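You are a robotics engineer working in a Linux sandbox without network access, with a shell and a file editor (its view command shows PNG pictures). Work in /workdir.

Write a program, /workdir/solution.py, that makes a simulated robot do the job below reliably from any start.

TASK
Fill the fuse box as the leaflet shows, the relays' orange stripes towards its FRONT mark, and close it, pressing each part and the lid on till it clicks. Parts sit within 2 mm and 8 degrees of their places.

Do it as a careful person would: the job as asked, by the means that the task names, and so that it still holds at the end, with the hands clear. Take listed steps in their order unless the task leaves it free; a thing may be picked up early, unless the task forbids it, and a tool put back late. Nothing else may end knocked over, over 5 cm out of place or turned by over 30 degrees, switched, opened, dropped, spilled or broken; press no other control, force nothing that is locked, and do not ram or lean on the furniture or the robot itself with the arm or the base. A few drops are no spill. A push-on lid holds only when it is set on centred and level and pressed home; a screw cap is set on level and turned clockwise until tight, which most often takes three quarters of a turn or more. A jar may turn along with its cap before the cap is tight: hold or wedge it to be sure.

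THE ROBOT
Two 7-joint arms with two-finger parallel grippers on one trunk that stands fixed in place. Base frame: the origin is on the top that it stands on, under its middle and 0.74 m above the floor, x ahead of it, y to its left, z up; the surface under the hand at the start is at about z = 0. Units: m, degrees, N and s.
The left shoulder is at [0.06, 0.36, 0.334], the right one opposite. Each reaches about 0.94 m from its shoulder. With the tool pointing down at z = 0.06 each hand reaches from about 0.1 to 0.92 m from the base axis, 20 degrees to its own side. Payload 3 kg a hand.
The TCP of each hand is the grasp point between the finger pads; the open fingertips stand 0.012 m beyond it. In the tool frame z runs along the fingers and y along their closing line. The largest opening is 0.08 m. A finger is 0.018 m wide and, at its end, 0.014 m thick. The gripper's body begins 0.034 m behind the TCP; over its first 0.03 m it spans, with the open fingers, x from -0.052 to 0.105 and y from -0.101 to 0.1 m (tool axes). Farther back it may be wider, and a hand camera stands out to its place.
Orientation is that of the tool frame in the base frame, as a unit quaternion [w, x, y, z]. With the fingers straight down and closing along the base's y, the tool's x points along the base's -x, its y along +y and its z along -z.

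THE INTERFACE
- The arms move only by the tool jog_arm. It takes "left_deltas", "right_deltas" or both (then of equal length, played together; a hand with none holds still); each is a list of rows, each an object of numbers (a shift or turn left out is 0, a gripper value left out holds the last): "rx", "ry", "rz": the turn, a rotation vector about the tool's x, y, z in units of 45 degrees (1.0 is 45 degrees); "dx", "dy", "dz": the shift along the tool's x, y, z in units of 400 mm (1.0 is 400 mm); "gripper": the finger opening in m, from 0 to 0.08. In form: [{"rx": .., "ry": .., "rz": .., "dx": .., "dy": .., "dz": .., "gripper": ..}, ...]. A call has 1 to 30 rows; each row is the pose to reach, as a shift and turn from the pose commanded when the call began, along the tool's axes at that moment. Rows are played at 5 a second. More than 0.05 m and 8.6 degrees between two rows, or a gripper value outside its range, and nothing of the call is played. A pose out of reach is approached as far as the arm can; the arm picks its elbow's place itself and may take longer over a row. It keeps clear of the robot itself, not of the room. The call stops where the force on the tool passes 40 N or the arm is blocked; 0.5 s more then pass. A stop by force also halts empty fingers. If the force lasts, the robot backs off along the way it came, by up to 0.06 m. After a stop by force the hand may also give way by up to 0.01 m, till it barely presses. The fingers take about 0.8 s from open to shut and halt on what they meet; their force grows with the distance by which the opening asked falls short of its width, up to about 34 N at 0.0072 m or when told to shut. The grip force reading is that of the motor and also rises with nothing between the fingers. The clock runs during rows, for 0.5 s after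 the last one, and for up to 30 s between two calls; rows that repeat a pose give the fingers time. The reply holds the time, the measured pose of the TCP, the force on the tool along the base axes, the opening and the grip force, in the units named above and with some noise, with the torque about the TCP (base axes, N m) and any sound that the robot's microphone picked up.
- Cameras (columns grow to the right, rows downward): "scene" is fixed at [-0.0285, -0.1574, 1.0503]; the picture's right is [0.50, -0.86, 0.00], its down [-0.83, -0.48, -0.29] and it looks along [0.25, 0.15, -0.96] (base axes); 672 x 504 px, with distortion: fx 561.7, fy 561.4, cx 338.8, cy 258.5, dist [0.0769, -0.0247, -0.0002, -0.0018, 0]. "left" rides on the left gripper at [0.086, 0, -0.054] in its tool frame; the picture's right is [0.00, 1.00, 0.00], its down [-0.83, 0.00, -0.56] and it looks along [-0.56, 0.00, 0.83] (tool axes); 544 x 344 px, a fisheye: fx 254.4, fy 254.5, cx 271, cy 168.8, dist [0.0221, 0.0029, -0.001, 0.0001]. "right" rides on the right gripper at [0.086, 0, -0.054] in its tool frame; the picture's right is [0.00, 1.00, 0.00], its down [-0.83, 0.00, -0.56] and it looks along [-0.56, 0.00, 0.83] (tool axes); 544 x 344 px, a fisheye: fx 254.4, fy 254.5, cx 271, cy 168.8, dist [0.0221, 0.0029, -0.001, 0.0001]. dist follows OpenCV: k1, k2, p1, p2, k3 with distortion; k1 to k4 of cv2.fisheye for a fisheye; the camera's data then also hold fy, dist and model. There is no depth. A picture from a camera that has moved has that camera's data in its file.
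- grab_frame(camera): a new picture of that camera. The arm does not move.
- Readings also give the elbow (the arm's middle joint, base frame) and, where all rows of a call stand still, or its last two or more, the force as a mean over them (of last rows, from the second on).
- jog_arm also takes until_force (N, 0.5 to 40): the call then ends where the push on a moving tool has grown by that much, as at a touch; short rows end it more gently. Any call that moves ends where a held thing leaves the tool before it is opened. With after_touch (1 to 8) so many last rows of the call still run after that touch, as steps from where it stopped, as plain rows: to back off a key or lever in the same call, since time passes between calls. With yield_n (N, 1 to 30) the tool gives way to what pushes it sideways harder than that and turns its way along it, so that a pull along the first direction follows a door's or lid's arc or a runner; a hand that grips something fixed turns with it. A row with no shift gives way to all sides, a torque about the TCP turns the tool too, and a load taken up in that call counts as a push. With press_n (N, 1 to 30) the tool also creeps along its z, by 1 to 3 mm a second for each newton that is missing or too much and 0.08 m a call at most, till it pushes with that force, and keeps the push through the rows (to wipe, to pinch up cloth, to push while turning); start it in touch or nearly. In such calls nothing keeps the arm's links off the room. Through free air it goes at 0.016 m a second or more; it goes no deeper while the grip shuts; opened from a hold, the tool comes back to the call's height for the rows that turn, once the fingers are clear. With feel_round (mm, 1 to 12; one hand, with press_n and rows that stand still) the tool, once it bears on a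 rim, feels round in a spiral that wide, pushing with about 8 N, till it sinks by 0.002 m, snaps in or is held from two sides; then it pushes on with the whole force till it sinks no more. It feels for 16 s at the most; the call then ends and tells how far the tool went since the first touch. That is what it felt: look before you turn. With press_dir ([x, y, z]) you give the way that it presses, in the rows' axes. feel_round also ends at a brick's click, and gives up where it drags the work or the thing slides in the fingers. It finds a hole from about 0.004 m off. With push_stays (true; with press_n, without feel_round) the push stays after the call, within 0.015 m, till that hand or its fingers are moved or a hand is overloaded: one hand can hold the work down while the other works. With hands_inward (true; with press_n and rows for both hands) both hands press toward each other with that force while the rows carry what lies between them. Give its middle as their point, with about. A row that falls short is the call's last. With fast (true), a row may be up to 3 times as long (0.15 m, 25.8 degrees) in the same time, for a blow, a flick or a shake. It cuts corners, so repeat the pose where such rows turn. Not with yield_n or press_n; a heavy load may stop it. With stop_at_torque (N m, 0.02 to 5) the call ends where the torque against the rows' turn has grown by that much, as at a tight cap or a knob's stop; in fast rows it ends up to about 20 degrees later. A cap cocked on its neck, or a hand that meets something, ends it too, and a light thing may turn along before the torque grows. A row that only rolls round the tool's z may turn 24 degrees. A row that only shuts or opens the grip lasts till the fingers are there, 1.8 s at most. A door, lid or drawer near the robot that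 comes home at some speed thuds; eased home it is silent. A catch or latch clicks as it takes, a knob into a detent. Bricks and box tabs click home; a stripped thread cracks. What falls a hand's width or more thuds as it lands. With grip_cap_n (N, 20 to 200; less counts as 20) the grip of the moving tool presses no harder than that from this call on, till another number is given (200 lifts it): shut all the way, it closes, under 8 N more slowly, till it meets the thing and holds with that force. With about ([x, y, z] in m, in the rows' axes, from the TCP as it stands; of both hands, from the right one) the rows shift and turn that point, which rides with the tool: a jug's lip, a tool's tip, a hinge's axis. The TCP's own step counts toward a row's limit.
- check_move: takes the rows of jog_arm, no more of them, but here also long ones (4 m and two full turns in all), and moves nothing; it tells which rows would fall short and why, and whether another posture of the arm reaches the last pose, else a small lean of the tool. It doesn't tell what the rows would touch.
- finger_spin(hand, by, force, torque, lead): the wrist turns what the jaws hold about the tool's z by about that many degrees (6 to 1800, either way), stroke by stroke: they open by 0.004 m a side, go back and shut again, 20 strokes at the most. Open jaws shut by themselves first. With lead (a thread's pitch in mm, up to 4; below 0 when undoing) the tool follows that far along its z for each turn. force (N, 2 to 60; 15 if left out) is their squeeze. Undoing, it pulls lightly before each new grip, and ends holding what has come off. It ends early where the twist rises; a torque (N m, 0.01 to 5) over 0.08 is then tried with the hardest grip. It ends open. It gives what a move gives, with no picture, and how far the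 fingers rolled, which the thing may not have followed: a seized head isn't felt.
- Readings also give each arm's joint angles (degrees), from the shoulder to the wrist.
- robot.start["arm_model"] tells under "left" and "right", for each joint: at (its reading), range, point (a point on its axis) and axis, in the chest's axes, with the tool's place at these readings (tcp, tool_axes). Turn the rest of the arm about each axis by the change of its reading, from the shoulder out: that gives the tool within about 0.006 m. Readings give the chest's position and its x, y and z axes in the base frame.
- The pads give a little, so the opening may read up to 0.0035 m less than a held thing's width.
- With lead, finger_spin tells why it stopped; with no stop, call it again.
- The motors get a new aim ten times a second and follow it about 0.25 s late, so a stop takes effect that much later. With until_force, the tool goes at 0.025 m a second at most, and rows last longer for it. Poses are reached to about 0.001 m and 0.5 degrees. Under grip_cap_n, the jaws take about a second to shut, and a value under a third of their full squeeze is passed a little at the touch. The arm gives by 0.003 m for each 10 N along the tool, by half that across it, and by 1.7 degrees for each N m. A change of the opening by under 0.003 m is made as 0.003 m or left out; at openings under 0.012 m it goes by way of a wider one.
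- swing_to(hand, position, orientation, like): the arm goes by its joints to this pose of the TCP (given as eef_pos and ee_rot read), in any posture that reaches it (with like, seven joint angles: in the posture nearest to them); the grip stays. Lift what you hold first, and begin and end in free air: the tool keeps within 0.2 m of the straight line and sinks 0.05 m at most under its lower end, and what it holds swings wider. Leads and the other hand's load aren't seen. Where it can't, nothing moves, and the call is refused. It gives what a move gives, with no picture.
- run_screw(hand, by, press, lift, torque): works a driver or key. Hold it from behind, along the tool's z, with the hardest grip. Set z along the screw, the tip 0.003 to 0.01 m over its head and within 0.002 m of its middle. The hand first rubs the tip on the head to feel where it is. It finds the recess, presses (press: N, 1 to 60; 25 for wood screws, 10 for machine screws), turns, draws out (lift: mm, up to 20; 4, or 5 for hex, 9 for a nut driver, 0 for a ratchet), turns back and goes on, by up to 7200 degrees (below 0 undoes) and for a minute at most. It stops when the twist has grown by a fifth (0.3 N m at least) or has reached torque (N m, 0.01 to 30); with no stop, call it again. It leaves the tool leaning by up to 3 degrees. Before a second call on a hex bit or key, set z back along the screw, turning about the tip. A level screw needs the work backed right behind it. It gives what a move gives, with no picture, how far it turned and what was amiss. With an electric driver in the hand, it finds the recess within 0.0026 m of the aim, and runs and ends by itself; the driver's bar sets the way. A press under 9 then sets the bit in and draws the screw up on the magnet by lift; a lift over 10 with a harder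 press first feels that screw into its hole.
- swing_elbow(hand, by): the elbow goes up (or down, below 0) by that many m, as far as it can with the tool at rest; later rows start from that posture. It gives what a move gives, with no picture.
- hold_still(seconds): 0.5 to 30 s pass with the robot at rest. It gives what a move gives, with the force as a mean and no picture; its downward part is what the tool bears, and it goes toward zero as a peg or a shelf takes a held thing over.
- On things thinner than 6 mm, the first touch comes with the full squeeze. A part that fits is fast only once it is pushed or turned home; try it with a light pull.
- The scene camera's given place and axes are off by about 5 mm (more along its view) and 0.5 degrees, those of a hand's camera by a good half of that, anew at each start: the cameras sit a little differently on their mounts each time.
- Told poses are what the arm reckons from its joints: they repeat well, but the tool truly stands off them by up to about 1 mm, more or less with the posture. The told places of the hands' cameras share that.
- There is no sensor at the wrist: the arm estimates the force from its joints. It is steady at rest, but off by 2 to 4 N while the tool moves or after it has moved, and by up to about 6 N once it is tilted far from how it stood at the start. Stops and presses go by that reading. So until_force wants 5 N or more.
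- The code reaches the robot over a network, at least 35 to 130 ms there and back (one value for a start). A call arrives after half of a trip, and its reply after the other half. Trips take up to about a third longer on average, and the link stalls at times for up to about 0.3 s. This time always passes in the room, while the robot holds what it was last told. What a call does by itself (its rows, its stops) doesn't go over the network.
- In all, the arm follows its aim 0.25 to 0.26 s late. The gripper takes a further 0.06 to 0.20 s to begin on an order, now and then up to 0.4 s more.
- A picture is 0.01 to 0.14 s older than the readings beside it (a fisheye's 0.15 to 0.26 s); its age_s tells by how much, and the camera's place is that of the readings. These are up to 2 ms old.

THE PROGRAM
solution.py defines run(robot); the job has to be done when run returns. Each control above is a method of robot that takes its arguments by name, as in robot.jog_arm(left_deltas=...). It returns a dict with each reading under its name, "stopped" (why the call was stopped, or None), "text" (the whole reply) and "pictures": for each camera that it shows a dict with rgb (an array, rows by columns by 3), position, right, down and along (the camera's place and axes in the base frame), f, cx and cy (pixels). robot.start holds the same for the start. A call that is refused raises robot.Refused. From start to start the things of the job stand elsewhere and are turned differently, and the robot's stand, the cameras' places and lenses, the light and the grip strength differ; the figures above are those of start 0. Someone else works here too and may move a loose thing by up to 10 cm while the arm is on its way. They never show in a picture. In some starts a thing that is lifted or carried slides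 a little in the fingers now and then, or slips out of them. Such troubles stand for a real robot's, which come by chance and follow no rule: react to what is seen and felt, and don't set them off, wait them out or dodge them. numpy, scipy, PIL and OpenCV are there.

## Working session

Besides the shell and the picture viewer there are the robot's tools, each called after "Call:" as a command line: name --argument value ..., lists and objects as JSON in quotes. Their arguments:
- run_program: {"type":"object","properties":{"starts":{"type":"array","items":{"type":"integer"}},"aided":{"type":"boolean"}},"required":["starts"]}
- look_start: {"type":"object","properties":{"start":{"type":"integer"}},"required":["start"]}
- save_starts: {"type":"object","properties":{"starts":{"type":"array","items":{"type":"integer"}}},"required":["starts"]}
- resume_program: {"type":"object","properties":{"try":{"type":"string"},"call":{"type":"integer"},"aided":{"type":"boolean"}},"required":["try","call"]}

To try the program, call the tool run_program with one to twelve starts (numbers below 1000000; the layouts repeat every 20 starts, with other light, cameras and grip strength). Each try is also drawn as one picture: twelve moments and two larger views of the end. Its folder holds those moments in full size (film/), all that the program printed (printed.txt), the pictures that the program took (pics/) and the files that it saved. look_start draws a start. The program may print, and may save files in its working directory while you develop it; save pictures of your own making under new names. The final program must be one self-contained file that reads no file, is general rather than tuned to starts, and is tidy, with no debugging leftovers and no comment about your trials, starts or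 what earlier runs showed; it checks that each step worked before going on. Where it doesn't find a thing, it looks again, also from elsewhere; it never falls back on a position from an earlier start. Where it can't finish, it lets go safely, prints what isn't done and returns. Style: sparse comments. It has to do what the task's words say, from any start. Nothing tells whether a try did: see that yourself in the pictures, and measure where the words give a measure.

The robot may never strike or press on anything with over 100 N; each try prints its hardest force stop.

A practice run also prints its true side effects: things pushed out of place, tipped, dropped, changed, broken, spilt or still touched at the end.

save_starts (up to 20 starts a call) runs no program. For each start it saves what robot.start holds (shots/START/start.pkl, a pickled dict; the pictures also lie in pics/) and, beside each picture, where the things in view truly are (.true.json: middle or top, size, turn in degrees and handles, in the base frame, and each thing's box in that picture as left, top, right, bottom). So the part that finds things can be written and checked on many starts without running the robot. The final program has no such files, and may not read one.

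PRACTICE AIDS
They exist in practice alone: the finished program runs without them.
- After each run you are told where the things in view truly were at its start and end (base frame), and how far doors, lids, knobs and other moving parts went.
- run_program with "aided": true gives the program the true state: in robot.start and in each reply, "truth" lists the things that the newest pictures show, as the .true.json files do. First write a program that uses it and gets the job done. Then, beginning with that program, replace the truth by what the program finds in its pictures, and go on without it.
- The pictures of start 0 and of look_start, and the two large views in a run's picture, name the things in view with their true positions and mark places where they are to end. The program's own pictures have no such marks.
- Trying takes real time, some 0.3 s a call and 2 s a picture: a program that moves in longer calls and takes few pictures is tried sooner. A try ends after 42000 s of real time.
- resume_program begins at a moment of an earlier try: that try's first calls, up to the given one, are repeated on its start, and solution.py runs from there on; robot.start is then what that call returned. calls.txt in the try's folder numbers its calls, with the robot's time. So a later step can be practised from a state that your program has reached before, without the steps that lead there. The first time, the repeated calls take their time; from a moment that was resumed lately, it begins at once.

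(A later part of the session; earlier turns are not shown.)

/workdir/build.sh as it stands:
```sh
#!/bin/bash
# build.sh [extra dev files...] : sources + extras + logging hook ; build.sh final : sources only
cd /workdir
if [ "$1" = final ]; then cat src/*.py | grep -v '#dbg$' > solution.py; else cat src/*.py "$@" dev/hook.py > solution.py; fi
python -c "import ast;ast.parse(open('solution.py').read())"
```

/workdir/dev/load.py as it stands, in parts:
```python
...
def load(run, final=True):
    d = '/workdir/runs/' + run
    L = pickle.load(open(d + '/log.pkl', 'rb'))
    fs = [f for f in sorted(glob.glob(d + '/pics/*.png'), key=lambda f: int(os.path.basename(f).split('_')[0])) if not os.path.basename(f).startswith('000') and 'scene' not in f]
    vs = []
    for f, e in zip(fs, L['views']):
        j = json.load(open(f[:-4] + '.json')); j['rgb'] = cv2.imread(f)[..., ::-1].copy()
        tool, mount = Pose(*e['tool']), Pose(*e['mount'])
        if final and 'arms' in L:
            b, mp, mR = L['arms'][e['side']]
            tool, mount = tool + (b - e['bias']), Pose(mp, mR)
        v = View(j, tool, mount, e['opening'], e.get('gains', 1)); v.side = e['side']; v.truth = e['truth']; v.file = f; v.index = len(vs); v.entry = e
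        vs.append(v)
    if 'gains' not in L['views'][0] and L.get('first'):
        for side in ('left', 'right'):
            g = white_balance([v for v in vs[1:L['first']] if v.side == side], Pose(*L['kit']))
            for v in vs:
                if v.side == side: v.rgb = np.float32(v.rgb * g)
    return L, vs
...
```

```bash
cd /workdir && cat src/f_plan.py src/g_find.py | grep -v '#dbg$'
```

```text
# ---------------------------------------------------------------- planning grasps

LEANS, AWKWARD = (0, 15, 30), 6.5
# Handing over: how deep the second hand takes the part, where it starts and looks from, and the x and z to meet at.
PASS_BITE, RUN_UP, GLANCE = 5.5, 130, (-55, 0, -50)
MEETINGS = ((360, 140), (370, 180), (400, 220), (450, 300))
PAD = grid((-9, 9), [0], (-8, TIP)).reshape(-1, 3)
DRAGS = [0 * X] + [far * turn(Z, angle) @ X for angle in range(0, 360, 15) for far in (10, 16, 24, 34, 50, 70)]
STAGES = grid(range(-50, 180, 25), range(-240, 240, 25), [0]).reshape(-1, 3)


class Grasp:
    """The tool's pose in a part's frame, the part's width between the pads, and what speaks against it."""

    def __init__(self, tool, width, cost=0):
        self.tool, self.width, self.cost = tool, width, cost
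        self.axis = np.abs(tool.R[:, 1]).argmax()

    def opening(self, gap):
        return max(round(self.width + 2 * gap), 12)


@cache
def top_grasps(kind, bite, lean=0):
    """Ways to take a part by its top, with the tool upright or leaning away from its camera."""
    tool = Pose((lean / 4.6 - 9, 0, bite + lean / 30), turn(Y, lean)) @ Pose((9, 0, -TIP))
    return [Grasp(Pose(R=turn(Z, yaw) @ DOWN) @ tool, width, 4 / np.sqrt(bite * min(length, 18)) + lean / 50)
            for yaws, (length, width) in (((0, 180), kind.size[:2]), ((90, -90), kind.size[1::-1]))
            for yaw in yaws if width < 40]


@cache
def side_grasps(kind, up):
    """Ways to take a part from above however it lies: a list for each attitude of the tool, firmest first."""
    up, found = np.array(up), []
    down, foot = -np.sign(up) * (np.abs(up) == np.abs(up).max()), (kind.corners @ up).min()
    for across, sign, tilt in product(np.eye(3), (1, -1), (0, 15, -15, 30, -30)):
        if abs(up @ across) > 0.3:
            continue
        size = np.where(across * Z, kind.height, kind.size)
        ticks = [[0] if along else np.arange(0.25 - half, half, 0.5) for along, half in zip(across, kind.body.half)]
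        face = kind.body.pose @ grid(*ticks).reshape(-1, 3)
        ahead = turn(across, tilt) @ down
        R, alike = np.c_[np.cross(sign * across, ahead), sign * across, ahead], []
        for offset, height in product(np.arange(-16, 16.1, 0.8), (0.8, 3.5, 7, 10, 13.5)):
            tool = Pose(offset * R[:, 0] - Z * size / 2, R)
            tool += down * ((tool @ PAD @ up).min() - foot - height)
            x, _, z = (tool.inv @ face).T
            area = np.sum((np.abs(x) < 8.5) & (z < TIP - 0.7) & (z > -8)) / 4
            cost = 4 / np.sqrt(np.clip(area, 1, 150)) + abs(tilt) / 150 + abs(offset) / 100
            if area >= max(14, len(face) / 32):
                alike.append(Grasp(tool, size @ across, cost + 0.4 * across[2] + 0.1 * (height < 2)))
        found.append(sorted(alike, key=lambda grasp: grasp.cost))
    return found


@cache
def giving_grasps(kind, up, taking):
    """Those of the side grasps that leave the top free for a second hand."""
    taker = taking.tool @ hand_points(taking.opening(3))

    def has_room(grasp):
        hand = fingers(grasp.width) + fingers(grasp.opening(3)) + PALM
        return clearance(hand, grasp.tool.inv @ taker) > 1

    low = [[grasp for grasp in alike if (grasp.tool @ PAD)[:, 2].max() < -PASS_BITE - 1.2]
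           for alike in side_grasps(kind, up)]
    return [list(filter(has_room, alike)) for alike in low if any(map(has_room, alike[::5] + alike[-1:]))]


def fingertips_on(point, R):
    """The tool's pose with its closed fingertips on a point: flat, or by their lower edge where it leans."""
    edge = -9 * np.sign(R[2, 0]) * (abs(R[2, 0]) > 0.1)
    return Pose(point - R @ (edge, 0, TIP), R)


def higher(solids, level):
    return [solid for solid in solids if solid.corners()[:, 2].max() > level + 0.5]


def stands(pose):
    return pose.R[2, 2] > 0.87


def turned_to(kind, pose, R):
    """The pose with its body's middle in the same place, but in another attitude."""
    return Pose(pose @ kind.body.pose.p - R @ kind.body.pose.p, R)


def up_in(pose):
    return tuple(pose.R[2].round(2) + 0)


@dataclass
class Plan:
    """An arm takes the part to its socket, to the other hand, or to a goal in the kit's frame."""
    action: str
    cost: float
    arm: Arm
    grasp: Grasp
    gap: float
    goal: Pose = None
    taking: Grasp = None
    meeting: Pose = None


def cheapest(plans, limit=np.inf):
    return min((plan for plan in plans if plan.cost < limit), key=lambda plan: plan.cost, default=None)


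class Planner(Bench):
    """Chooses who takes a part and how: straight to its socket, by way of the other hand, or aside first."""

    def finger_gap(self, pose, grasp, solids):
        """The widest gap beside the part with which the hand comes down freely; 0 where it can't."""
        tool = pose @ grasp.tool
        for gap, spare in ((4, 1.5), (2.5, 0), (1.5, 0)):
            points = hand_points(grasp.opening(gap + spare))
            if all(clearance(solids, (tool + rise * Z) @ points) > 0.6 for rise in (0, 6)):
                return gap
        return 0

    def free_grasps(self, part, pose, attitudes, solids):
        """For each attitude of the tool and each arm: the best free grasp, its gap and its cost."""
        pose = self.kit @ pose
        for alike in filter(None, attitudes):
            strain = [self.toil(arm, [pose @ alike[0].tool])[0] for arm in self.arms]
            free = ((grasp, gap) for grasp in alike if (gap := self.finger_gap(pose, grasp, solids)))
            if min(strain) < 3 and (best := min(islice(free, 5), key=lambda f: f[0].cost + 0.5 / f[1], default=None)):
                grasp, gap = best
                worn = sum(0.5 * (other is grasp) + 0.25 * (other.axis == grasp.axis) for other in part.failed)
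                yield from ((arm, grasp, gap, s + 2 * grasp.cost + 1 / gap + worn)
                            for arm, s in zip(self.arms, strain) if s < 3)

    def socket_option(self, part, arm, grasp):
        """The strain and the part's place for the easier way round in which it fits its socket."""
        goals, solids = [self.box @ place for place in part.places], self.obstacles(but=part)
        strain = self.toil(arm, [goal @ grasp.tool for goal in goals]) + (0, 0.3)[:len(goals)]
        strain += [0 if self.finger_gap(goal, grasp, solids) > 2 else np.inf for goal in goals]
        return strain.min(), part.places[strain.argmin()]

    def fitting_grasp(self, part, arm, tool):
        """Of the top grasps that close the same way as this tool, the best for the socket, with its strain."""
        grasps = [max(top_grasps(part.kind, part.kind.bite, lean), key=lambda grasp: grasp.tool.R[:, 1] @ tool.R[:, 1])
                  for lean in LEANS]
        strain = [self.socket_option(part, arm, grasp)[0] + 2 * grasp.cost for grasp in grasps]
        return min(strain), grasps[np.argmin(strain)]

    @cache
    def meeting(self, giver, giving, taking):
        """The strain and the part's pose at which both hands hold it most easily."""
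        apart = (giving.tool.R - taking.tool.R)[:, 2] * np.sign(giver.home.p[1])
        facing = Rotation.align_vectors([-Y], [apart])[0].as_matrix()
        poses = [Pose((x, 0, z), turn(Z, yaw) @ turn(X, lean) @ turn(Y, roll) @ facing)
                 for x, z in MEETINGS for roll in range(0, 360, 20)
                 for yaw, lean in ((0, 0), (20, 0), (-20, 0), (0, 20), (0, -20))]
        strain, dislike = 0, np.array([pose.p[2] / 140 for pose in poses])
        for (arm, grasp), back in product(((giver, giving), (self.other(giver), taking)), (0, RUN_UP)):
            q, more = self.ease(arm, [pose @ grasp.tool @ Pose(-back * Z) for pose in poses])
            strain += more * (0.2 if back else 1)
            # The elbow of an arm that leans back or is folded tight drifts sideways.
            dislike += 2 * np.maximum(-q[:, 1], 0) + 2 * np.maximum(q[:, 3] - np.radians(145), 0)
        stations = [(taking, GLANCE), *product((giving, taking), (0, -RUN_UP * Z))]
        swept = np.concatenate([grasp.tool @ (hand_points(20) + shift) for grasp, shift in stations])
        for index in np.argsort(strain + dislike):
            points = poses[index] @ swept
            if points[:, 2].min() > CRUISE and clearance(self.room + ROBOT, points) > 15:
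                return strain[index], poses[index]
        return np.inf, None

    def direct_plans(self, part, pose, solids, leans):
        attitudes = [[grasp] for lean in leans for grasp in top_grasps(part.kind, part.kind.bite, lean)]
        for arm, grasp, gap, cost in self.free_grasps(part, pose, attitudes if stands(pose) else [], solids):
            yield Plan("fit", cost + self.socket_option(part, arm, grasp)[0], arm, grasp, gap)

    def pass_plans(self, part, pose, solids):
        for taking in top_grasps(part.kind, PASS_BITE):
            onward = cache(lambda arm: self.fitting_grasp(part, self.other(arm), taking.tool)[0])
            attitudes = giving_grasps(part.kind, up_in(pose), taking)
            for arm, grasp, gap, cost in self.free_grasps(part, pose, attitudes, solids):
                if onward(arm) < 3.5:
                    strain, meeting = self.meeting(arm, grasp, taking)
                    yield Plan("pass", cost + strain + onward(arm), arm, grasp, gap, taking=taking, meeting=meeting)

    def plan_fitting(self, part, pose, solids):
        """The best way from this pose into the socket, or None."""
        return (cheapest(self.direct_plans(part, pose, solids, LEANS[:1]), 3)
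                or cheapest(self.direct_plans(part, pose, solids, LEANS), 5)
                or cheapest(self.pass_plans(part, pose, solids), 7.5))

    def free_poses(self, part, pose, solids):
        """Poses like this one, but on the freest spots of the board, each with a cost."""
        flat = laid_flat(part.kind, pose + -(pose @ part.kind.body.pose.p), [BOARD])
        standing = higher(solids, BOARD_TOP)
        room = [clearance(standing, self.kit @ (spot + [BOARD_TOP * Z]), 40) for spot in STAGES]
        return [(Pose(STAGES[i], turn(Z, yaw)) @ flat, (40 - room[i]) / 15)
                for i in np.argsort(room)[:-25:-1] for yaw in range(0, 360, 30)]

    def plan_aside(self, part, now, later):
        """A way to lift the part to a free spot from which it can be fitted later, or None."""
        kind, plans = part.kind, []
        goals = self.free_poses(part, part.pose, later)
        grasps = self.free_grasps(part, part.pose, side_grasps(kind, up_in(part.pose)), now)
        for arm, grasp, gap, cost in sorted(grasps, key=lambda g: g[3])[:3]:
            strain = self.toil(arm, [self.kit @ goal @ grasp.tool for goal, _ in goals])
            plans += [Plan("aside", cost + s + more, arm, grasp, gap, goal)
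                      for (goal, more), s in zip(goals, strain) if s < 2]
        up = up_in(goals[0][0])
        onward = top_grasps(kind, kind.bite) if stands(goals[0][0]) else [
            alike[0] for taking in top_grasps(kind, PASS_BITE) for alike in giving_grasps(kind, up, taking)]
        roomy = (plan for plan in sorted(plans, key=lambda plan: plan.cost)
                 if self.finger_gap(self.kit @ plan.goal, plan.grasp, later) > 2
                 and any(self.finger_gap(self.kit @ plan.goal, grasp, later) > 2 for grasp in onward))
        workable = (replace(plan, cost=plan.cost + following.cost) for plan in islice(roomy, 40)
                    if (following := self.plan_fitting(part, plan.goal, later)))
        return cheapest(islice(workable, 5))

    def drag_goals(self, part, solids, twist):
        """Poses, turned by the twist, to which the part slides freely and where it is easier to take; best first."""
        skin = np.concatenate([solid.skin(2) for solid in part.solids(Pose())])
        middle, start = part.pose @ part.kind.body.pose.p, self.kit @ part.pose
        turned = turned_to(part.kind, part.pose, turn(Z, twist) @ part.pose.R)
        poses = [self.kit @ (turned + shift) for shift in DRAGS] + [start]

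        def room(pose):
            return clearance(solids, pose @ skin, 17)

        def access(grasp):
            tools = [pose @ grasp.tool for pose in poses]
            toil = np.min([self.toil(arm, tools) for arm in self.arms], 0)
            return [clearance(solids, tool @ hand_points(grasp.opening(3)), 5) for tool in tools] - 4 * toil.clip(0, 3)

        grasps = [alike[0] for alike in side_grasps(part.kind, up_in(part.pose)) if alike]
        worth, ranked = list(map(room, poses)) + np.max([access(grasp) for grasp in grasps] or [0], 0), []
        for shift, pose, gain in zip(DRAGS, poses, worth - worth[-1]):
            if gain > 2 and floor_under(middle + 1.5 * shift, [BOARD]) == floor_under(middle, [BOARD]):
                way = norm(shift) + abs(twist) / 4
                leeway = min(room(start.towards(pose, share)) for share in np.arange(3, way, 2) / way)
                if leeway > min(room(start) - 0.1, 1):
                    ranked.append((gain + 4 * min(leeway, 2.5) - way / 6, turned + shift))
        return [goal for _, goal in sorted(ranked, key=lambda entry: -entry[0])]

    def plan_drag(self, part, solids, twists=(0,)):
        """A way to draw the part out of a tight spot under the closed fingertips, or None."""
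        pose = self.kit @ part.pose
        heights = (pose @ part.kind.corners)[:, 2]
        top, solids = np.r_[(pose @ part.kind.body.pose.p)[:2], heights.max()], higher(solids, heights.min() + 2)
        offsets = sorted(grid(*[range(-8, 9, 2)] * 2, [0]).reshape(-1, 3), key=norm)[:49]

        def ways(goal, margin):
            for lean, yaw in product((0, 20, -20), range(0, 360, 15)):
                tool = fingertips_on(top, self.kit.R @ turn(Z, yaw) @ DOWN @ turn(Y, lean))
                for offset in offsets:
                    grasp = Grasp(pose.inv @ (tool + offset), 0, abs(lean) / 25 + norm(offset) / 6)
                    path = [pose.towards(self.kit @ goal, share) @ grasp.tool for share in np.linspace(0, 1, 5)]
                    if all(clearance(solids, spot @ hand_points(0), 3) > margin for spot in path):
                        yield from (Plan("drag", grasp.cost + self.toil(arm, path).max(), arm, grasp, 0, goal)
                                    for arm in self.arms)
                        break

        plans = (cheapest(ways(goal, margin), 5) for twist in twists
                 for margin, goal in product((1.5, 0.7), self.drag_goals(part, solids, twist)[:6]))
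        return next(filter(None, plans), None)


# ---------------------------------------------------------------- taking stock

ZONES = ((10, -215), (150, -205), (42, 200))
LID_REST = Pose((155, 0, 52))


class Stock(Planner):
    """Keeps track of where each part lies."""

    def __init__(self, robot):
        super().__init__(robot)
        self.parts = leaflet_plan()
        self.lid = self.parts[-1]

    def floors(self, part):
        floors = [BOARD] + [Solid.standing(*holder.pose.p[:2], 10, 10, 0, floor) for _, holder, floor in HOLDERS]
        shell = self.lid.solids(self.where(self.lid))[1:] if self.lid.pose and part is not self.lid else []
        return [s.placed(self.kit) for s in floors] + [s.placed(self.box) for s in BOX] + shell

    def sights(self, views, part, more=()):
        things = self.obstacles(but=part) + [s.placed(self.box) for s in PRINT] + list(more)
        return [Sight(view, things) for view in views]

    def views_from(self, choices):
        """A picture for each list of poses, where an arm can take one of them."""
        shots, views = list(filter(None, map(self.easiest, choices))), []
        busy = max(self.arms, key=lambda arm: arm.pose.gap(arm.home)[0])
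        for arm, pose in sorted(shots, key=lambda shot: shot[0] is not busy):
            with suppress(Setback):
                views.append(self.look_from(arm, pose))
        return views

    def views_around(self, spots, height=120):
        """Pictures of each spot from as many of four sides as the arms can reach."""
        shifts = ((0, 0, 0), (50, 0, 0), (50, 60, 0), (50, -60, 0), (100, 0, 0))
        return self.views_from([self.upright(x, y, height, side + yaw) @ Pose(shift)
                                for shift in shifts for yaw in (0, 30, -30)]
                               for x, y in spots for side in (-90, 0, 90, 180))

    def check_box(self):
        """Look from above for where the box and the board are now."""
        for yaw in (0, 90, -90, 180):
            for view in self.views_from([[self.upright(20, 0, 180, yaw)]]):
                for guess in (self.box, find_box(view)):
                    box, count = fit_labels(view, guess, leeway=(8, 8, 1, 0.1, 0.1, 2))
                    if count > 6:
                        self.box = levelled(box)
                        return self.follow_board(view)

    def follow_board(self, view):
        sights = self.sights([view], None)
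        starts = [self.box] + [self.kit] * int(self.kit.gap(self.box)[0] < 4)
        fits = [snap(FITTINGS, start, sights, (2, 2, 0.02, 0.02, 0.02, 1)) for start in starts]
        self.kit = levelled(max(fits, key=lambda fit: fit[0])[1])

    def survey(self):
        """Find the parts that stand in the holders, then those that lie about."""
        self.lid.pose = LID_REST
        views = self.views_around(ZONES)
        sights, guesses = self.sights(views, None), []
        for kind, holder, floor in HOLDERS:
            pose = Pose((*holder.pose.p[:2], floor + kind.height))
            near = nearest(sights, self.kit @ pose.p)
            guesses += [(part.quality(self.kit @ pose, near), part, pose) for part in self.parts if part.kind is kind]
        for quality, part, pose in sorted(guesses, key=lambda guess: -guess[0]):
            if quality > -0.3 and not part.pose and all(other.pose is not pose for other in self.parts):
                part.pose = pose
        for part in self.parts:
            if not part.pose:
                self.find(part, views, (40, 0), (210, 380))

    def find(self, part, views, middle, reach):
        """Search the pictures for the part within a reach of a point of the kit's plan; its last pose is favoured."""
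        sights, floors, guesses = self.sights(views, part), self.floors(part), []
        for spot in likely_spots(part, sights, floors, self.kit @ (*middle, 0), reach):
            if near := nearest(sights, spot + 8 * Z):
                guesses.append((*resting_pose(part, near, floors, spot), near))
        if part.pose and (near := nearest(sights, self.where(part).p)):
            score, pose = part.settle(part.right_end_up(self.where(part), near), near, ROOM[:1])
            guesses.append((1.1 * score, pose, near))
        found = [(score, part.right_end_up(part.snap(pose, near, (1, 1, 1, 2, 2, 2)), near))
                 for score, pose, near in guesses if part.quality(pose, near) > 0.25]
        part.pose = self.at_rest(part, max(found, key=lambda f: f[0])[1]) if found else None
        return bool(found)

    def at_rest(self, part, pose):
        """A measured pose in the kit's frame; what lies nearly flat lies quite flat."""
        flat = laid_flat(part.kind, pose, self.floors(part))
        off, skew = pose.gap(flat)
        return self.kit.inv @ (flat if off < 2.5 and skew < 6 else pose)

    def search(self, part):
        """Look for a part round where it was last, then all over the table."""
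        if part.pose:
            pose, last = self.kit @ part.pose, (part.pose @ part.kind.body.pose.p)[:2]
            views = self.views_around([last])
            if self.find(part, views, last, (110, 110)):
                return
            with suppress(Setback):
                part.pose = self.at_rest(part, self.measure(part, pose, self.sights(views, part), least=0.15))
                return
        wide = self.views_around([(60, -190), (60, 190), (20, 0)], 230)
        for spot in likely_spots(part, self.sights(wide, part), self.floors(part), self.kit @ (40, 0, 0), (300, 480)):
            spot = (self.kit.inv @ spot)[:2]
            if self.find(part, self.views_around([spot]), spot, (50, 50)):
                return
        raise Setback(f"the {part.name} is nowhere to be seen")

    def measure(self, part, pose, sights, flat=False, least=0.1):
        """The part's exact pose from close pictures, given one that is nearly right; flat, it keeps its height."""
        if not sights:
            raise Setback(f"no picture shows the {part.name}")
        middle, free = part.kind.body.pose.p, np.where(flat, (1, 1, 0.02, 0.02, 0.02, 1), 1)
        rough = part.fit(pose, sights, ROOM[:1], free * (1.5, 1.5, 0.7, 1, 1, 3), 2)[1]
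        near = rough if pose.gap(rough)[1] > 6 else pose + (rough @ middle - pose @ middle)
        fine = part.snap(near, sights, (free.reshape(2, 3) @ pose.R ** 2).ravel() * (1, 1, 1, 2, 2, 2))
        quality = part.quality(fine, sights)
        off, skew = pose.gap(fine)
        if quality < least or off > 6 or skew > (12 if flat else 25):
            raise Setback(f"the {part.name} is not where it was seen")
        return fine
```

```bash
cd /workdir && ./build.sh final && wc -l solution.py && grep -n "print(\|#dbg\|open(" solution.py; awk 'length>120' solution.py | wc -l; python -m pyflakes solution.py 2>&1 | head; md5sum solution.py
```

```text
1947 solution.py
1886:                print(f"Setback: {setback}.")
1943:        print(f"Stopped: {setback}. Not fitted:", ", ".join(part.name for part in job.parts if not part.home))
0
python3.13: No module named pyflakes
e2d95a29a6574b245215d346e800568f  solution.py
```

Call:
run_program --starts '[503,510,514,519]'

```text
start 503: the program ran to its end; ended at 1709 s after 908 calls; force stops 3, the hardest at 40 N; side effects: none; picture: runs/052_start503/film.png
truly, at the start (base frame, m): black cube relay middle [0.297, 0.225, 0.031], turned -90.0 degrees; grey cube relay middle [0.367, 0.225, 0.031], turned -90.0 degrees; black cube relay middle [0.227, 0.225, 0.031], turned -90.0 degrees; blue micro relay middle [0.382, 0.188, 0.02], turned 119.0 degrees; white micro relay middle [0.227, 0.158, 0.031], turned -90.0 degrees; blue micro relay middle [0.277, 0.186, 0.02], turned -153.0 degrees; green cartridge fuse middle [0.432, -0.192, 0.023], turned -90.0 degrees; pink cartridge fuse middle [0.382, -0.17, 0.023], turned -90.0 degrees; yellow cartridge fuse middle [0.432, -0.238, 0.023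], turned -90.0 degrees; blue cartridge fuse middle [0.382, -0.26, 0.023], turned -90.0 degrees; red cartridge fuse middle [0.382, -0.215, 0.023], turned -90.0 degrees; red blade fuse middle [0.302, -0.198, 0.023], turned -90.0 degrees; blue blade fuse middle [0.227, -0.234, 0.023], turned -90.0 degrees; orange blade fuse middle [0.302, -0.27, 0.023], turned -90.0 degrees; yellow blade fuse middle [0.224, -0.145, 0.015], turned 153.0 degrees; red blade fuse middle [0.227, -0.27, 0.023], turned -90.0 degrees
truly, at the end (base frame, m): black cube relay middle [0.298, 0.076, 0.045], turned -90.0 degrees; grey cube relay middle [0.298, 0.032, 0.045], turned -90.0 degrees; black cube relay middle [0.299, -0.012, 0.045], turned -90.0 degrees; blue micro relay middle [0.299, -0.104, 0.045], turned -89.0 degrees; white micro relay middle [0.299, -0.076, 0.045], turned -89.0 degrees; blue micro relay middle [0.299, -0.048, 0.045], turned -89.0 degrees; green cartridge fuse middle [0.257, 0.076, 0.052], turned -89.0 degrees; pink cartridge fuse middle [0.257, 0.032, 0.052], turned -89.0 degrees; yellow cartridge fuse middle [0.258, -0.011, 0.052], turned -89.0 degrees; blue cartridge fuse middle [0.258, -0.054, 0.052], turned -89.0 degrees; red cartridge fuse middle [0.258, -0.097, 0.052], turned -89.0 degrees; red blade fuse middle [0.219, 0.083, 0.049], turned -90.0 degrees; blue blade fuse middle [0.22, -0.106, 0.049], turned -90.0 degrees; orange blade fuse middle [0.219, 0.029, 0.049], turned -90.0 degrees; yellow blade fuse middle [0.219, 0.002, 0.049], turned 90.0 degrees; red blade fuse middle [0.22, -0.025, 0.049], turned -90.0 degrees
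Setback: the yellow blade fuse is not where it was seen.
Setback: the fingers did not close on the yellow blade fuse.

start 510: the program ran to its end; ended at 1881 s after 1010 calls; force stops 3, the hardest at 59 N; side effects: none; picture: runs/052_start510/film.png
truly, at the start (base frame, m): black cube relay middle [0.347, 0.325, 0.031], turned -90.0 degrees; grey cube relay middle [0.417, 0.325, 0.031], turned -90.0 degrees; black cube relay middle [0.277, 0.325, 0.031], turned -90.0 degrees; blue micro relay middle [0.417, 0.258, 0.031], turned -90.0 degrees; white micro relay middle [0.277, 0.258, 0.031], turned -90.0 degrees; blue micro relay middle [0.347, 0.258, 0.031], turned -90.0 degrees; green cartridge fuse middle [0.482, -0.092, 0.023], turned -90.0 degrees; pink cartridge fuse middle [0.414, -0.052, 0.018], turned -69.0 degrees; yellow cartridge fuse middle [0.482, -0.138, 0.023], turned -90.0 degrees; blue cartridge fuse middle [0.432, -0.16, 0.023], turned -90.0 degrees; red cartridge fuse middle [0.432, -0.115, 0.023], turned -90.0 degrees; red blade fuse middle [0.352, -0.098, 0.023], turned -90.0 degrees; blue blade fuse middle [0.277, -0.134, 0.023], turned -90.0 degrees; orange blade fuse middle [0.352, -0.17, 0.023], turned -90.0 degrees; yellow blade fuse middle [0.277, -0.062, 0.023], turned -90.0 degrees; red blade fuse middle [0.277, -0.17, 0.023], turned -90.0 degrees
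truly, at the end (base frame, m): black cube relay middle [0.347, 0.088, 0.045], turned -90.0 degrees; grey cube relay middle [0.347, 0.132, 0.045], turned -90.0 degrees; black cube relay middle [0.347, 0.176, 0.045], turned -90.0 degrees; blue micro relay middle [0.347, -0.004, 0.045], turned -90.0 degrees; white micro relay middle [0.347, 0.024, 0.045], turned -90.0 degrees; blue micro relay middle [0.347, 0.052, 0.045], turned -90.0 degrees; green cartridge fuse middle [0.306, 0.176, 0.052], turned -90.0 degrees; pink cartridge fuse middle [0.306, 0.133, 0.052], turned 90.0 degrees; yellow cartridge fuse middle [0.306, 0.09, 0.052], turned -90.0 degrees; blue cartridge fuse middle [0.306, 0.047, 0.052], turned -90.0 degrees; red cartridge fuse middle [0.306, 0.004, 0.052], turned -90.0 degrees; red blade fuse middle [0.268, 0.185, 0.049], turned -90.0 degrees; blue blade fuse middle [0.268, -0.004, 0.049], turned -90.0 degrees; orange blade fuse middle [0.268, 0.131, 0.049], turned -90.0 degrees; yellow blade fuse middle [0.268, 0.104, 0.049], turned -90.0 degrees; red blade fuse middle [0.268, 0.077, 0.049], turned -90.0 degrees
Setback: a part slipped out of the fingers.
Setback: a part slipped out of the fingers.
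Setback: the blue micro relay is not where it was seen.
Setback: the fingers did not close on the blue micro relay.

start 514: the program ran to its end; ended at 1383 s after 778 calls; force stops 1, the hardest at 53 N; side effects: none; picture: runs/052_start514/film.png
truly, at the start (base frame, m): black cube relay middle [0.347, 0.175, 0.031], turned -90.0 degrees; grey cube relay middle [0.417, 0.175, 0.031], turned -90.0 degrees; black cube relay middle [0.277, 0.175, 0.031], turned -90.0 degrees; blue micro relay middle [0.417, 0.108, 0.031], turned -90.0 degrees; white micro relay middle [0.277, 0.108, 0.031], turned -90.0 degrees; blue micro relay middle [0.347, 0.108, 0.031], turned -90.0 degrees; green cartridge fuse middle [0.482, -0.242, 0.023], turned -90.0 degrees; pink cartridge fuse middle [0.432, -0.22, 0.023], turned -90.0 degrees; yellow cartridge fuse middle [0.482, -0.288, 0.023], turned -90.0 degrees; blue cartridge fuse middle [0.432, -0.31, 0.023], turned -90.0 degrees; red cartridge fuse middle [0.432, -0.265, 0.023], turned -90.0 degrees; red blade fuse middle [0.352, -0.248, 0.023], turned -90.0 degrees; blue blade fuse middle [0.277, -0.284, 0.023], turned -90.0 degrees; orange blade fuse middle [0.352, -0.32, 0.023], turned -90.0 degrees; yellow blade fuse middle [0.277, -0.212, 0.023], turned -90.0 degrees; red blade fuse middle [0.277, -0.32, 0.023], turned -90.0 degrees
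truly, at the end (base frame, m): black cube relay middle [0.347, 0.025, 0.045], turned -90.0 degrees; grey cube relay middle [0.347, -0.019, 0.045], turned -90.0 degrees; black cube relay middle [0.347, -0.063, 0.045], turned -89.0 degrees; blue micro relay middle [0.347, -0.155, 0.045], turned -90.0 degrees; white micro relay middle [0.347, -0.127, 0.045], turned -89.0 degrees; blue micro relay middle [0.347, -0.099, 0.045], turned -90.0 degrees; green cartridge fuse middle [0.306, 0.025, 0.052], turned -90.0 degrees; pink cartridge fuse middle [0.306, -0.018, 0.052], turned -90.0 degrees; yellow cartridge fuse middle [0.306, -0.061, 0.052], turned -90.0 degrees; blue cartridge fuse middle [0.306, -0.104, 0.052], turned -90.0 degrees; red cartridge fuse middle [0.306, -0.148, 0.052], turned -90.0 degrees; red blade fuse middle [0.268, 0.033, 0.049], turned -90.0 degrees; blue blade fuse middle [0.268, 0.006, 0.049], turned -90.0 degrees; orange blade fuse middle [0.268, -0.021, 0.049], turned -90.0 degrees; yellow blade fuse middle [0.268, -0.048, 0.049], turned -90.0 degrees; red blade fuse middle [0.268, -0.075, 0.049], turned -90.0 degrees
Setback: the fingers met something beside the blue blade fuse.

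start 519: the program ran to its end; ended at 1666 s after 875 calls; force stops 2, the hardest at 49 N; side effects: none; picture: runs/052_start519/film.png
truly, at the start (base frame, m): black cube relay middle [0.297, 0.125, 0.031], turned -90.0 degrees; grey cube relay middle [0.367, 0.125, 0.031], turned -90.0 degrees; black cube relay middle [0.227, 0.125, 0.031], turned -90.0 degrees; blue micro relay middle [0.367, 0.058, 0.031], turned -90.0 degrees; white micro relay middle [0.227, 0.058, 0.031], turned -90.0 degrees; blue micro relay middle [0.297, 0.058, 0.031], turned -90.0 degrees; green cartridge fuse middle [0.432, -0.292, 0.023], turned -90.0 degrees; pink cartridge fuse middle [0.382, -0.27, 0.023], turned -90.0 degrees; yellow cartridge fuse middle [0.432, -0.338, 0.023], turned -90.0 degrees; blue cartridge fuse middle [0.382, -0.36, 0.023], turned -90.0 degrees; red cartridge fuse middle [0.382, -0.315, 0.023], turned -90.0 degrees; red blade fuse middle [0.302, -0.298, 0.023], turned -90.0 degrees; blue blade fuse middle [0.25, -0.344, 0.015], turned 150.0 degrees; orange blade fuse middle [0.302, -0.37, 0.023], turned -90.0 degrees; yellow blade fuse middle [0.227, -0.262, 0.023], turned -90.0 degrees; red blade fuse middle [0.23, -0.418, 0.003], turned 115.0 degrees
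truly, at the end (base frame, m): black cube relay middle [0.297, -0.113, 0.045], turned -90.0 degrees; grey cube relay middle [0.297, -0.069, 0.045], turned -90.0 degrees; black cube relay middle [0.297, -0.025, 0.045], turned -90.0 degrees; blue micro relay middle [0.297, -0.205, 0.045], turned -90.0 degrees; white micro relay middle [0.297, -0.177, 0.045], turned -90.0 degrees; blue micro relay middle [0.297, -0.149, 0.045], turned -90.0 degrees; green cartridge fuse middle [0.256, -0.025, 0.052], turned -91.0 degrees; pink cartridge fuse middle [0.256, -0.068, 0.052], turned -90.0 degrees; yellow cartridge fuse middle [0.256, -0.111, 0.052], turned -90.0 degrees; blue cartridge fuse middle [0.256, -0.154, 0.052], turned -91.0 degrees; red cartridge fuse middle [0.256, -0.198, 0.052], turned -91.0 degrees; red blade fuse middle [0.218, -0.017, 0.049], turned 90.0 degrees; blue blade fuse middle [0.218, -0.206, 0.049], turned 90.0 degrees; orange blade fuse middle [0.218, -0.071, 0.049], turned -90.0 degrees; yellow blade fuse middle [0.218, -0.098, 0.049], turned -90.0 degrees; red blade fuse middle [0.219, -0.125, 0.049], turned 90.0 degrees
Setback: the left hand was stopped on its way.
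```

View /workdir/runs/052_start503/film.png

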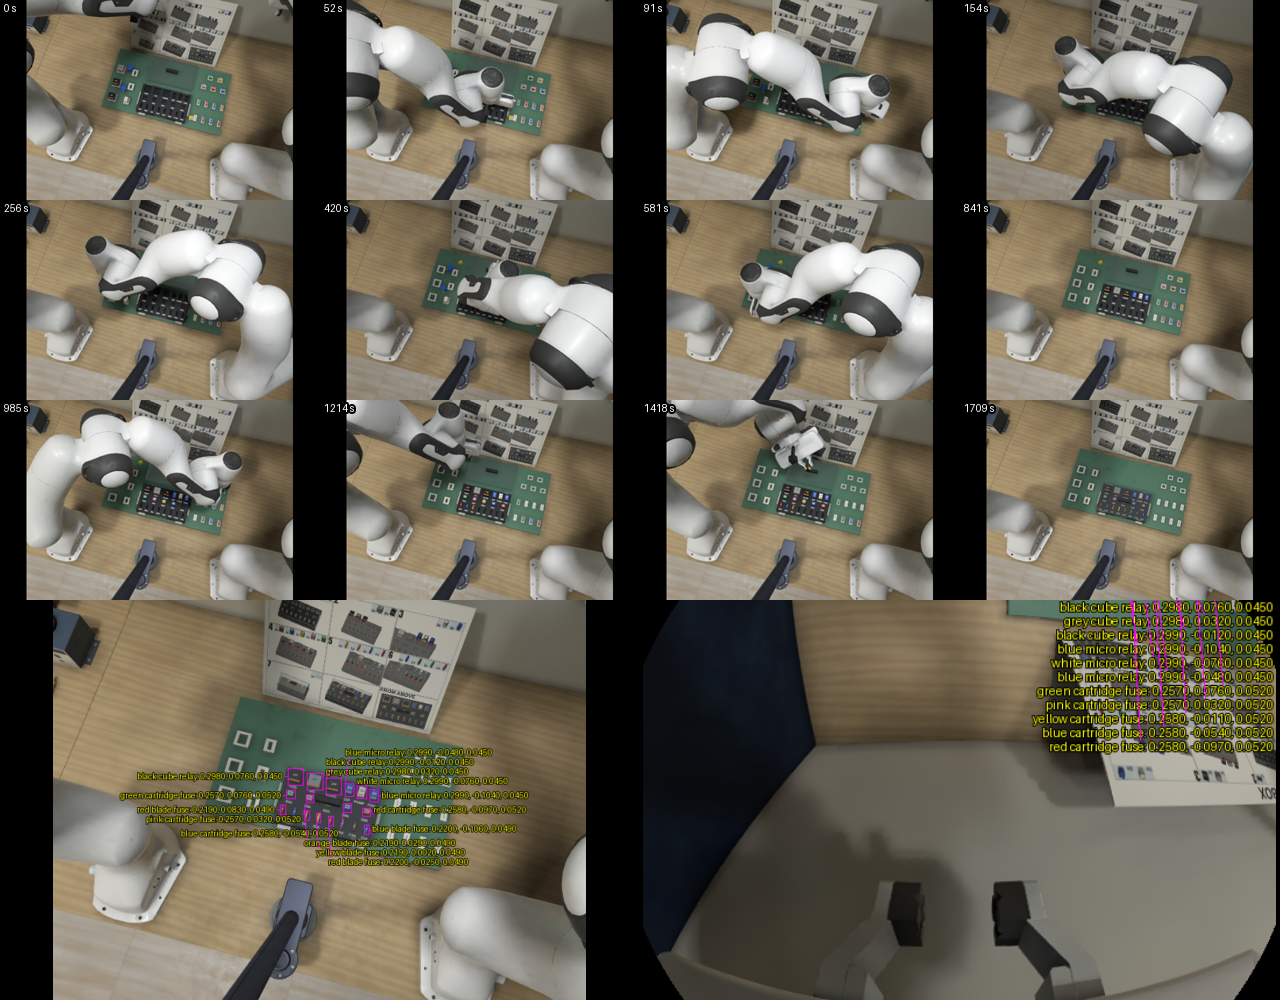

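```bash
cd /workdir; ls runs/052_start503 runs/052_start503/film; ls runs/052_start503/pics | tail -5; head -5 runs/052_start503/calls.txt; grep -v "jog_arm$\|check_move$\|grab_frame$\|swing_to$\|swing_elbow$" runs/052_start519/calls.txt | head
```

```text
runs/052_start503:
calls.txt
film
film.png
pics
printed.txt
solution.py

runs/052_start503/film:
00_0s.png
01_52s.png
02_91s.png
03_154s.png
04_256s.png
05_420s.png
06_581s.png
07_841s.png
08_985s.png
09_1214s.png
10_1418s.png
11_1709s.png
941_left.png
944_left.json
944_left.png
953_left.json
953_left.png
1 2.1 s jog_arm
2 5.5 s jog_arm
3 5.8 s check_move
4 9.8 s jog_arm
5 10.3 s grab_frame
```

```bash
cd /workdir && cat > dev/ends.py <<'E'
import sys, glob, os, cv2, numpy as np
rows = []
for run in sys.argv[1:]:
    d = 'runs/' + run
    film = cv2.imread(sorted(glob.glob(d + '/film/*.png'))[-1])
    hsv = cv2.cvtColor(film, cv2.COLOR_BGR2HSV)
    m = ((hsv[..., 0] > 45) & (hsv[..., 0] < 95) & (hsv[..., 1] > 50)).astype(np.uint8)
    m = cv2.morphologyEx(m, cv2.MORPH_OPEN, np.ones((5, 5)))
    ys, xs = np.nonzero(m); cx, cy = int((np.percentile(xs, 1) + np.percentile(xs, 99)) / 2), int((np.percentile(ys, 1) + np.percentile(ys, 99)) / 2)
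    s = film.shape[1] / 672
    crop = cv2.getRectSubPix(film, (int(360 * s), int(228 * s)), (cx, cy))
    crop = cv2.resize(crop, (760, 480), interpolation=cv2.INTER_CUBIC)
    pics = sorted(glob.glob(d + '/pics/*.png'), key=lambda f: int(os.path.basename(f).split('_')[0]))
    last = cv2.resize(cv2.imread(pics[-1]), (760, 480), interpolation=cv2.INTER_CUBIC)
    cv2.putText(crop, run, (5, 22), 0, 0.7, (0, 255, 255), 2)
    rows.append(np.hstack([crop, last]))
cv2.imwrite('ends.png', np.vstack(rows))
E
python dev/ends.py 052_start503 052_start510 052_start514 052_start519
```

```text
(no output)
```

View /workdir/ends.png

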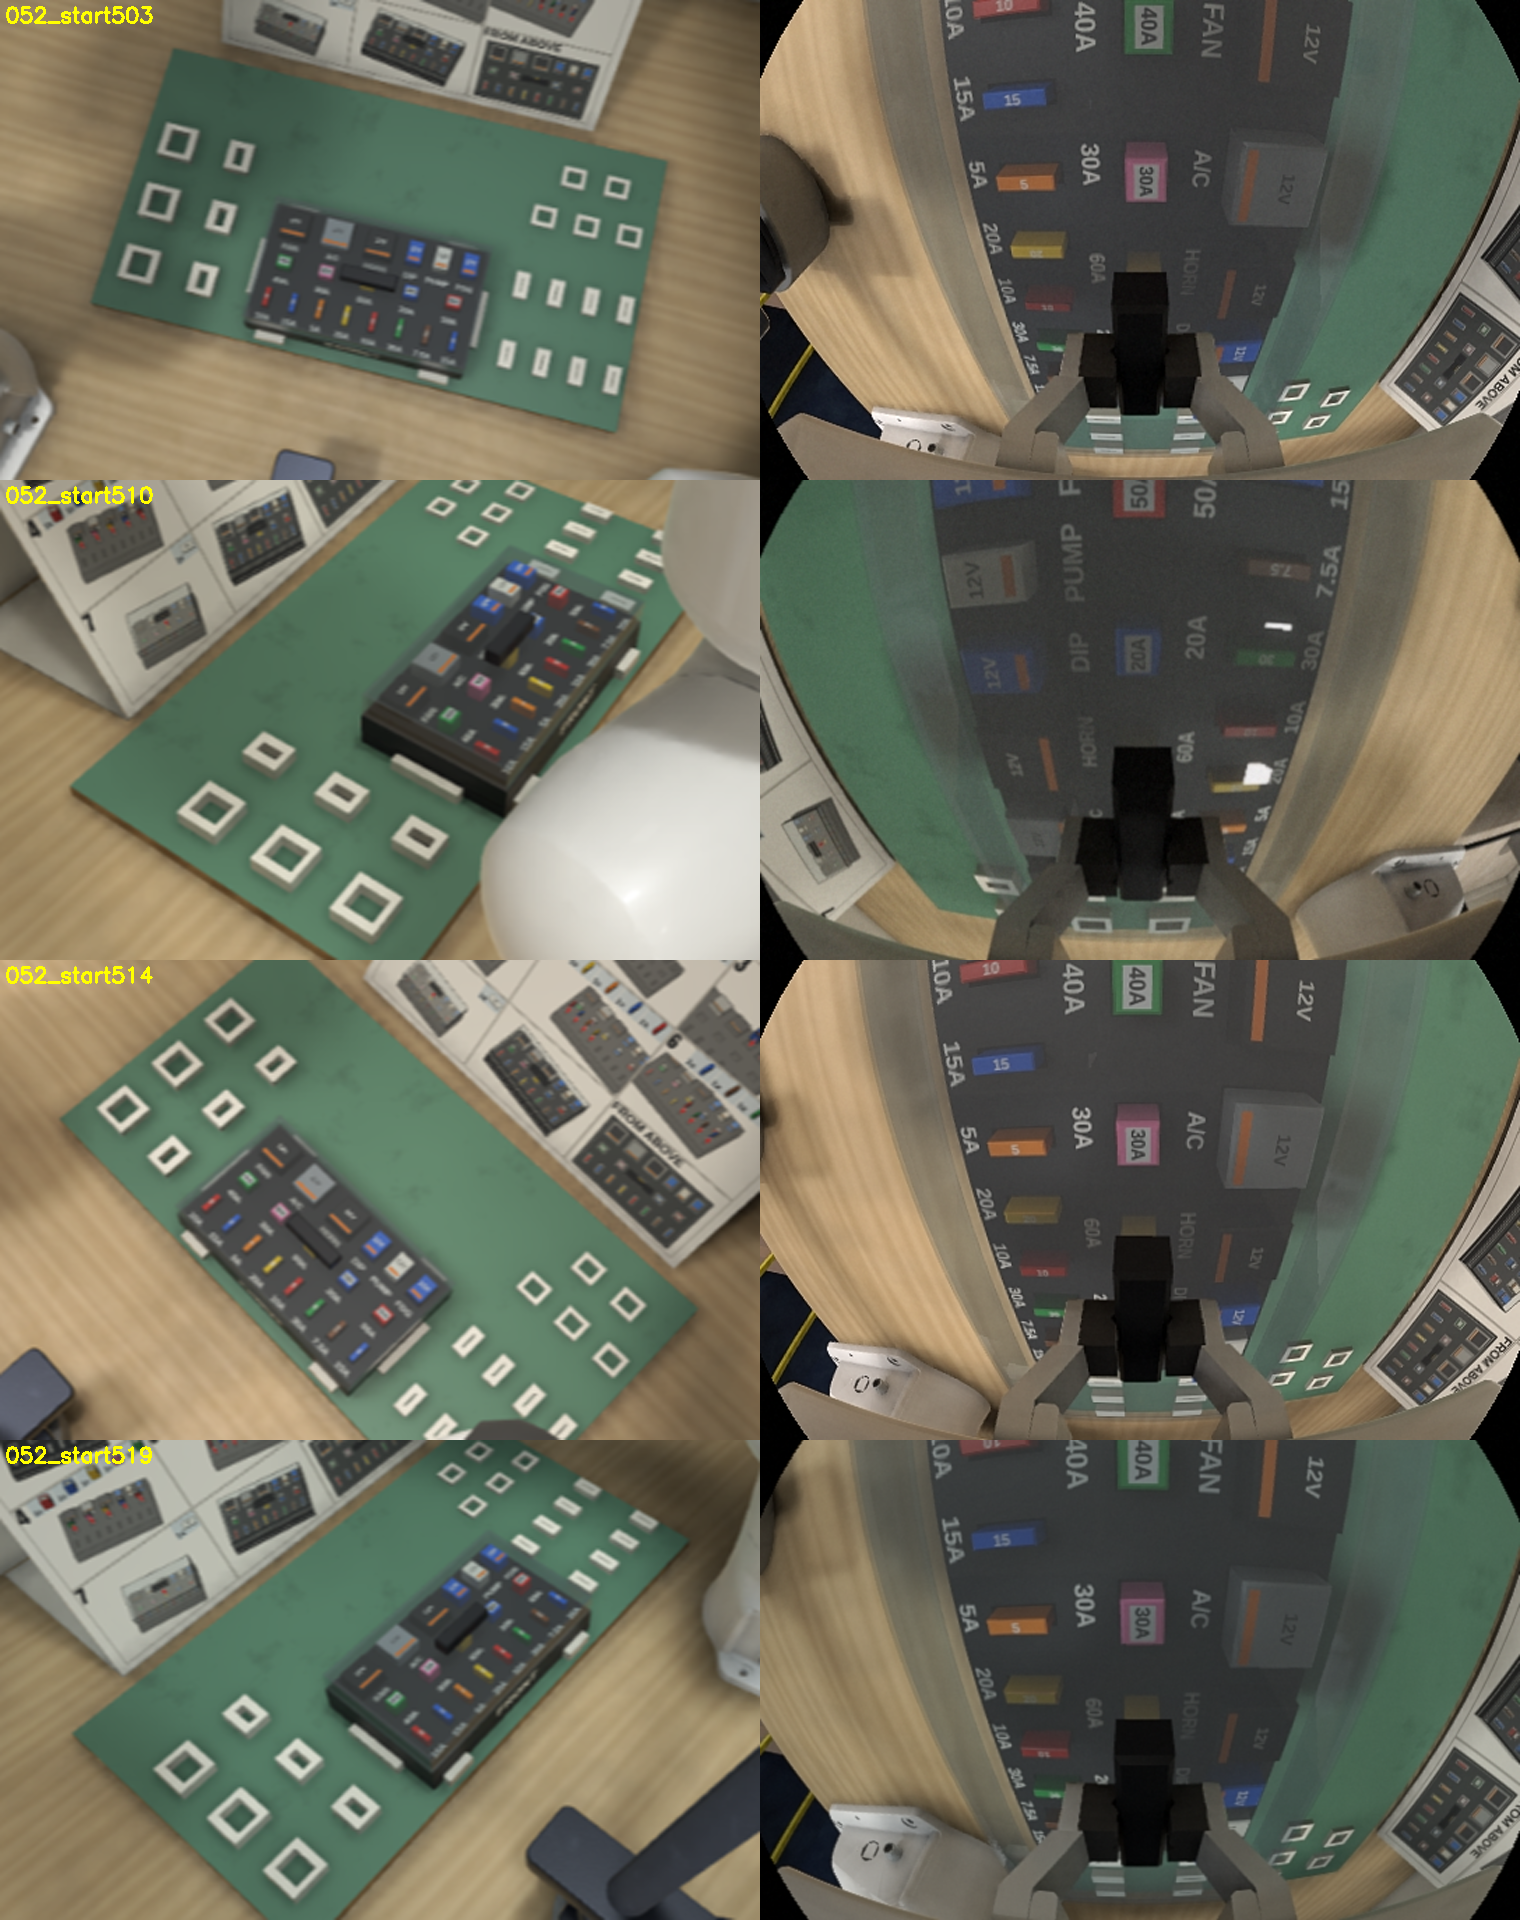

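```bash
cd /workdir && for d in runs/049_* runs/050_*; do echo $d; grep -v "^  check" $d/log.txt | grep -i "passed\|40 N\|blocked\|overload" | cut -c1-260; done; grep -h "J\[" runs/050_*/log.txt | sed 's/.*J\[[^]]*\]//' | sed 's/[0-9.]\+/N/g' | sort | uniq -c | sort -rn | head -20
```

```text
runs/049_start452
  777 1519s l jog6 p[267.9 -50.7  73. ] r[-0.6  0.2  0. ] F[ 0 -1  2] w0.0 J[ 68  16  -4 145   4  19  60] stopped in row 4 (left hand): the force on the tool passed its limit at 40 N (the readings are from after the  
  951 1844s l jog15 p[304.8 -13.2  97.5] r[  0.3   0.3 -89.7] F[ 1 -1  0] w0.0 J[ 73  11 -15 147   7  22 -38] stopped in row 8 (left hand): the force on the tool passed its limit at 40 N (the readings are from after the  
runs/049_start458
  750 1334s l jog6 p[268.7  22.9  72.6] r[-0.3 -0.3 -0.5] F[1 0 1] w4.6 J[ 40  10  16 156 -11  14  66] stopped in row 4 (left hand): the force on the tool passed its limit at 40 N (the readings are from after the  
runs/049_start459
  11 22s r jog17 p[257.2 -44.9  62.8] r[ 0.   0.1 -0.1] F[-1 -1  0] w0.0 J[ 20  12  31 159 -28  12  78] stopped in row 12 (right hand): the force on the tool passed its limit at 40 N (the readings are from after th 
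  539 949s l jog6 p[218.7 -70.7  73.8] r[ -0.4   0.7 179.4] F[-1  1  0] w0.0 J[ 36  19  29 144 -26  21 -92] stopped in row 4 (left hand): the force on the tool passed its limit at 40 N (the readings are from after the  
  608 1094s l jog9 p[ 262.9 -415.7   18.6] r[-4.8 14.3 35.3] F[-2  2  5] w0.0 J[76 74 -6 48 24 56 97] stopped in row 3 (left hand): the force on the tool passed its limit at 40 N (the readings are from after the  
  927 1702s l jog6 p[ 216.8 -204.6   70.9] r[ -0.5   1.1 179.3] F[0 0 3] w0.0 J[ 32  41  43 117 -45  39 -77] stopped in row 6 (left hand): the force on the tool passed its limit at 44 N (the readings are from after the  ['heard: snap']
runs/049_start462
runs/050_start481
  436 922s r jog6 p[296.6 -76.4  75.1] r[-0.1  0.3 89.8] F[ 0 -1  2] w0.0 J[ 45   6   5 161  -3  13 -38] stopped in row 5 (right hand): the force on the tool passed its limit at 40 N (the readings are from after the ['heard: snap']
runs/050_start482
  240 465s l jog6 p[247.8  39.   75.1] r[ -0.4  -0.4 -89.8] F[0 0 0] w0.0 J[ 54   7   5 161  -2  12 -29] stopped in row 3 (left hand): the force on the tool passed its limit at 40 N (the readings are from after the  ['heard: snap']
  274 521s r jog6 p[247.9   2.6  75.7] r[-0.3  0.1 90.6] F[ 2 -1  1] w0.0 J[ 39  11  20 154 -14  16 -17] stopped in row 3 (right hand): the force on the tool passed its limit at 40 N (the readings are from after the ['heard: snap']
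  337 637s r jog6 p[247.4 -54.8  75.4] r[-0.1 -0.1 90.2] F[1 0 1] w0.0 J[ 32   6  24 163 -12  12 -24] stopped in row 5 (right hand): the force on the tool passed its limit at 40 N (the readings are from after the ['heard: snap']
runs/050_start496
  655 1312s l jog6 p[306.6  41.4  75.5] r[ -0.   -0.  -90.2] F[ 0  1 -1] w0.0 J[ 31  10  19 155 -13  16 -29] stopped in row 3 (left hand): the force on the tool passed its limit at 40 N (the readings are from after the  ['heard: snap']
  915 1798s r jog16 p[353.4 -73.2 199.8] r[ 44.3 -20.1  79.5] F[ 2 -1 -3] w4.2 J[-78  32 108 160  34  23 -84] stopped in row 16 (right hand): the arm was blocked (forearm on something outside); the commanded pose is now  
  916 1799s r jog5 p[352.8 -73.3 200.4] r[ 44.3 -20.1  79.5] F[ 2 -1 -3] w4.2 J[-78  32 108 160  34  23 -84] stopped in row 2 (right hand): the arm was blocked (forearm on something outside); the commanded pose is now t 
  1096 2139s l jog6 p[267.7 -27.3  70.1] r[-0.5 -0.7 -0.1] F[1 2 0] w4.6 J[ 36  16  22 148 -21  18  77] stopped in row 4 (left hand): the force on the tool passed its limit at 52 N (the readings are from after the  ['heard: snap']
runs/050_start498
  556 1038s r jog6 p[269.1 184.8  71.5] r[   0.7    0.5 -179.9] F[-1 -3 -1] w4.6 J[  56   30   12  120  -13   31 -102] stopped in row 4 (right hand): the force on the tool passed its limit at 58 N (the readings are from after the 
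  755 1401s l jog6 p[269.5  76.7  72.6] r[-0.1 -0.5  0. ] F[0 0 0] w10.1 J[ 43   5   9 164  -6  10  58] stopped in row 5 (left hand): the force on the tool passed its limit at 40 N (the readings are from after the  ['heard: snap']
  790 1463s r jog6 p[269.3  49.4  73.6] r[   0.4    0.5 -179.8] F[-2 -3  0] w0.0 J[  41   17   20  144  -17   20 -105] stopped in row 3 (right hand): the force on the tool passed its limit at 40 N (the readings are from after the 
   2815   
     73   ['heard: snap']
     28  stopped in row N (left hand): the force on the tool changed by as much as was asked; the commanded pose now l 
     13  stopped in row N (right hand): the force on the tool changed by as much as was asked; the commanded pose now  
      7  stopped in row N (left hand): the force on the tool changed by as much as was asked; the commanded pose now li 
      4  stopped in row N (left hand): the force on the tool passed its limit at N N (the readings are from after the  ['heard: snap']
      3  stopped in row N (right hand): the force on the tool passed its limit at N N (the readings are from after the ['heard: snap']
      2  stopped in row N (right hand): the force on the tool passed its limit at N N (the readings are from after the 
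      1  stopped in row N (right hand): the arm was blocked (forearm on something outside); the commanded pose is now t 
      1  stopped in row N (right hand): the arm was blocked (forearm on something outside); the commanded pose is now  
```

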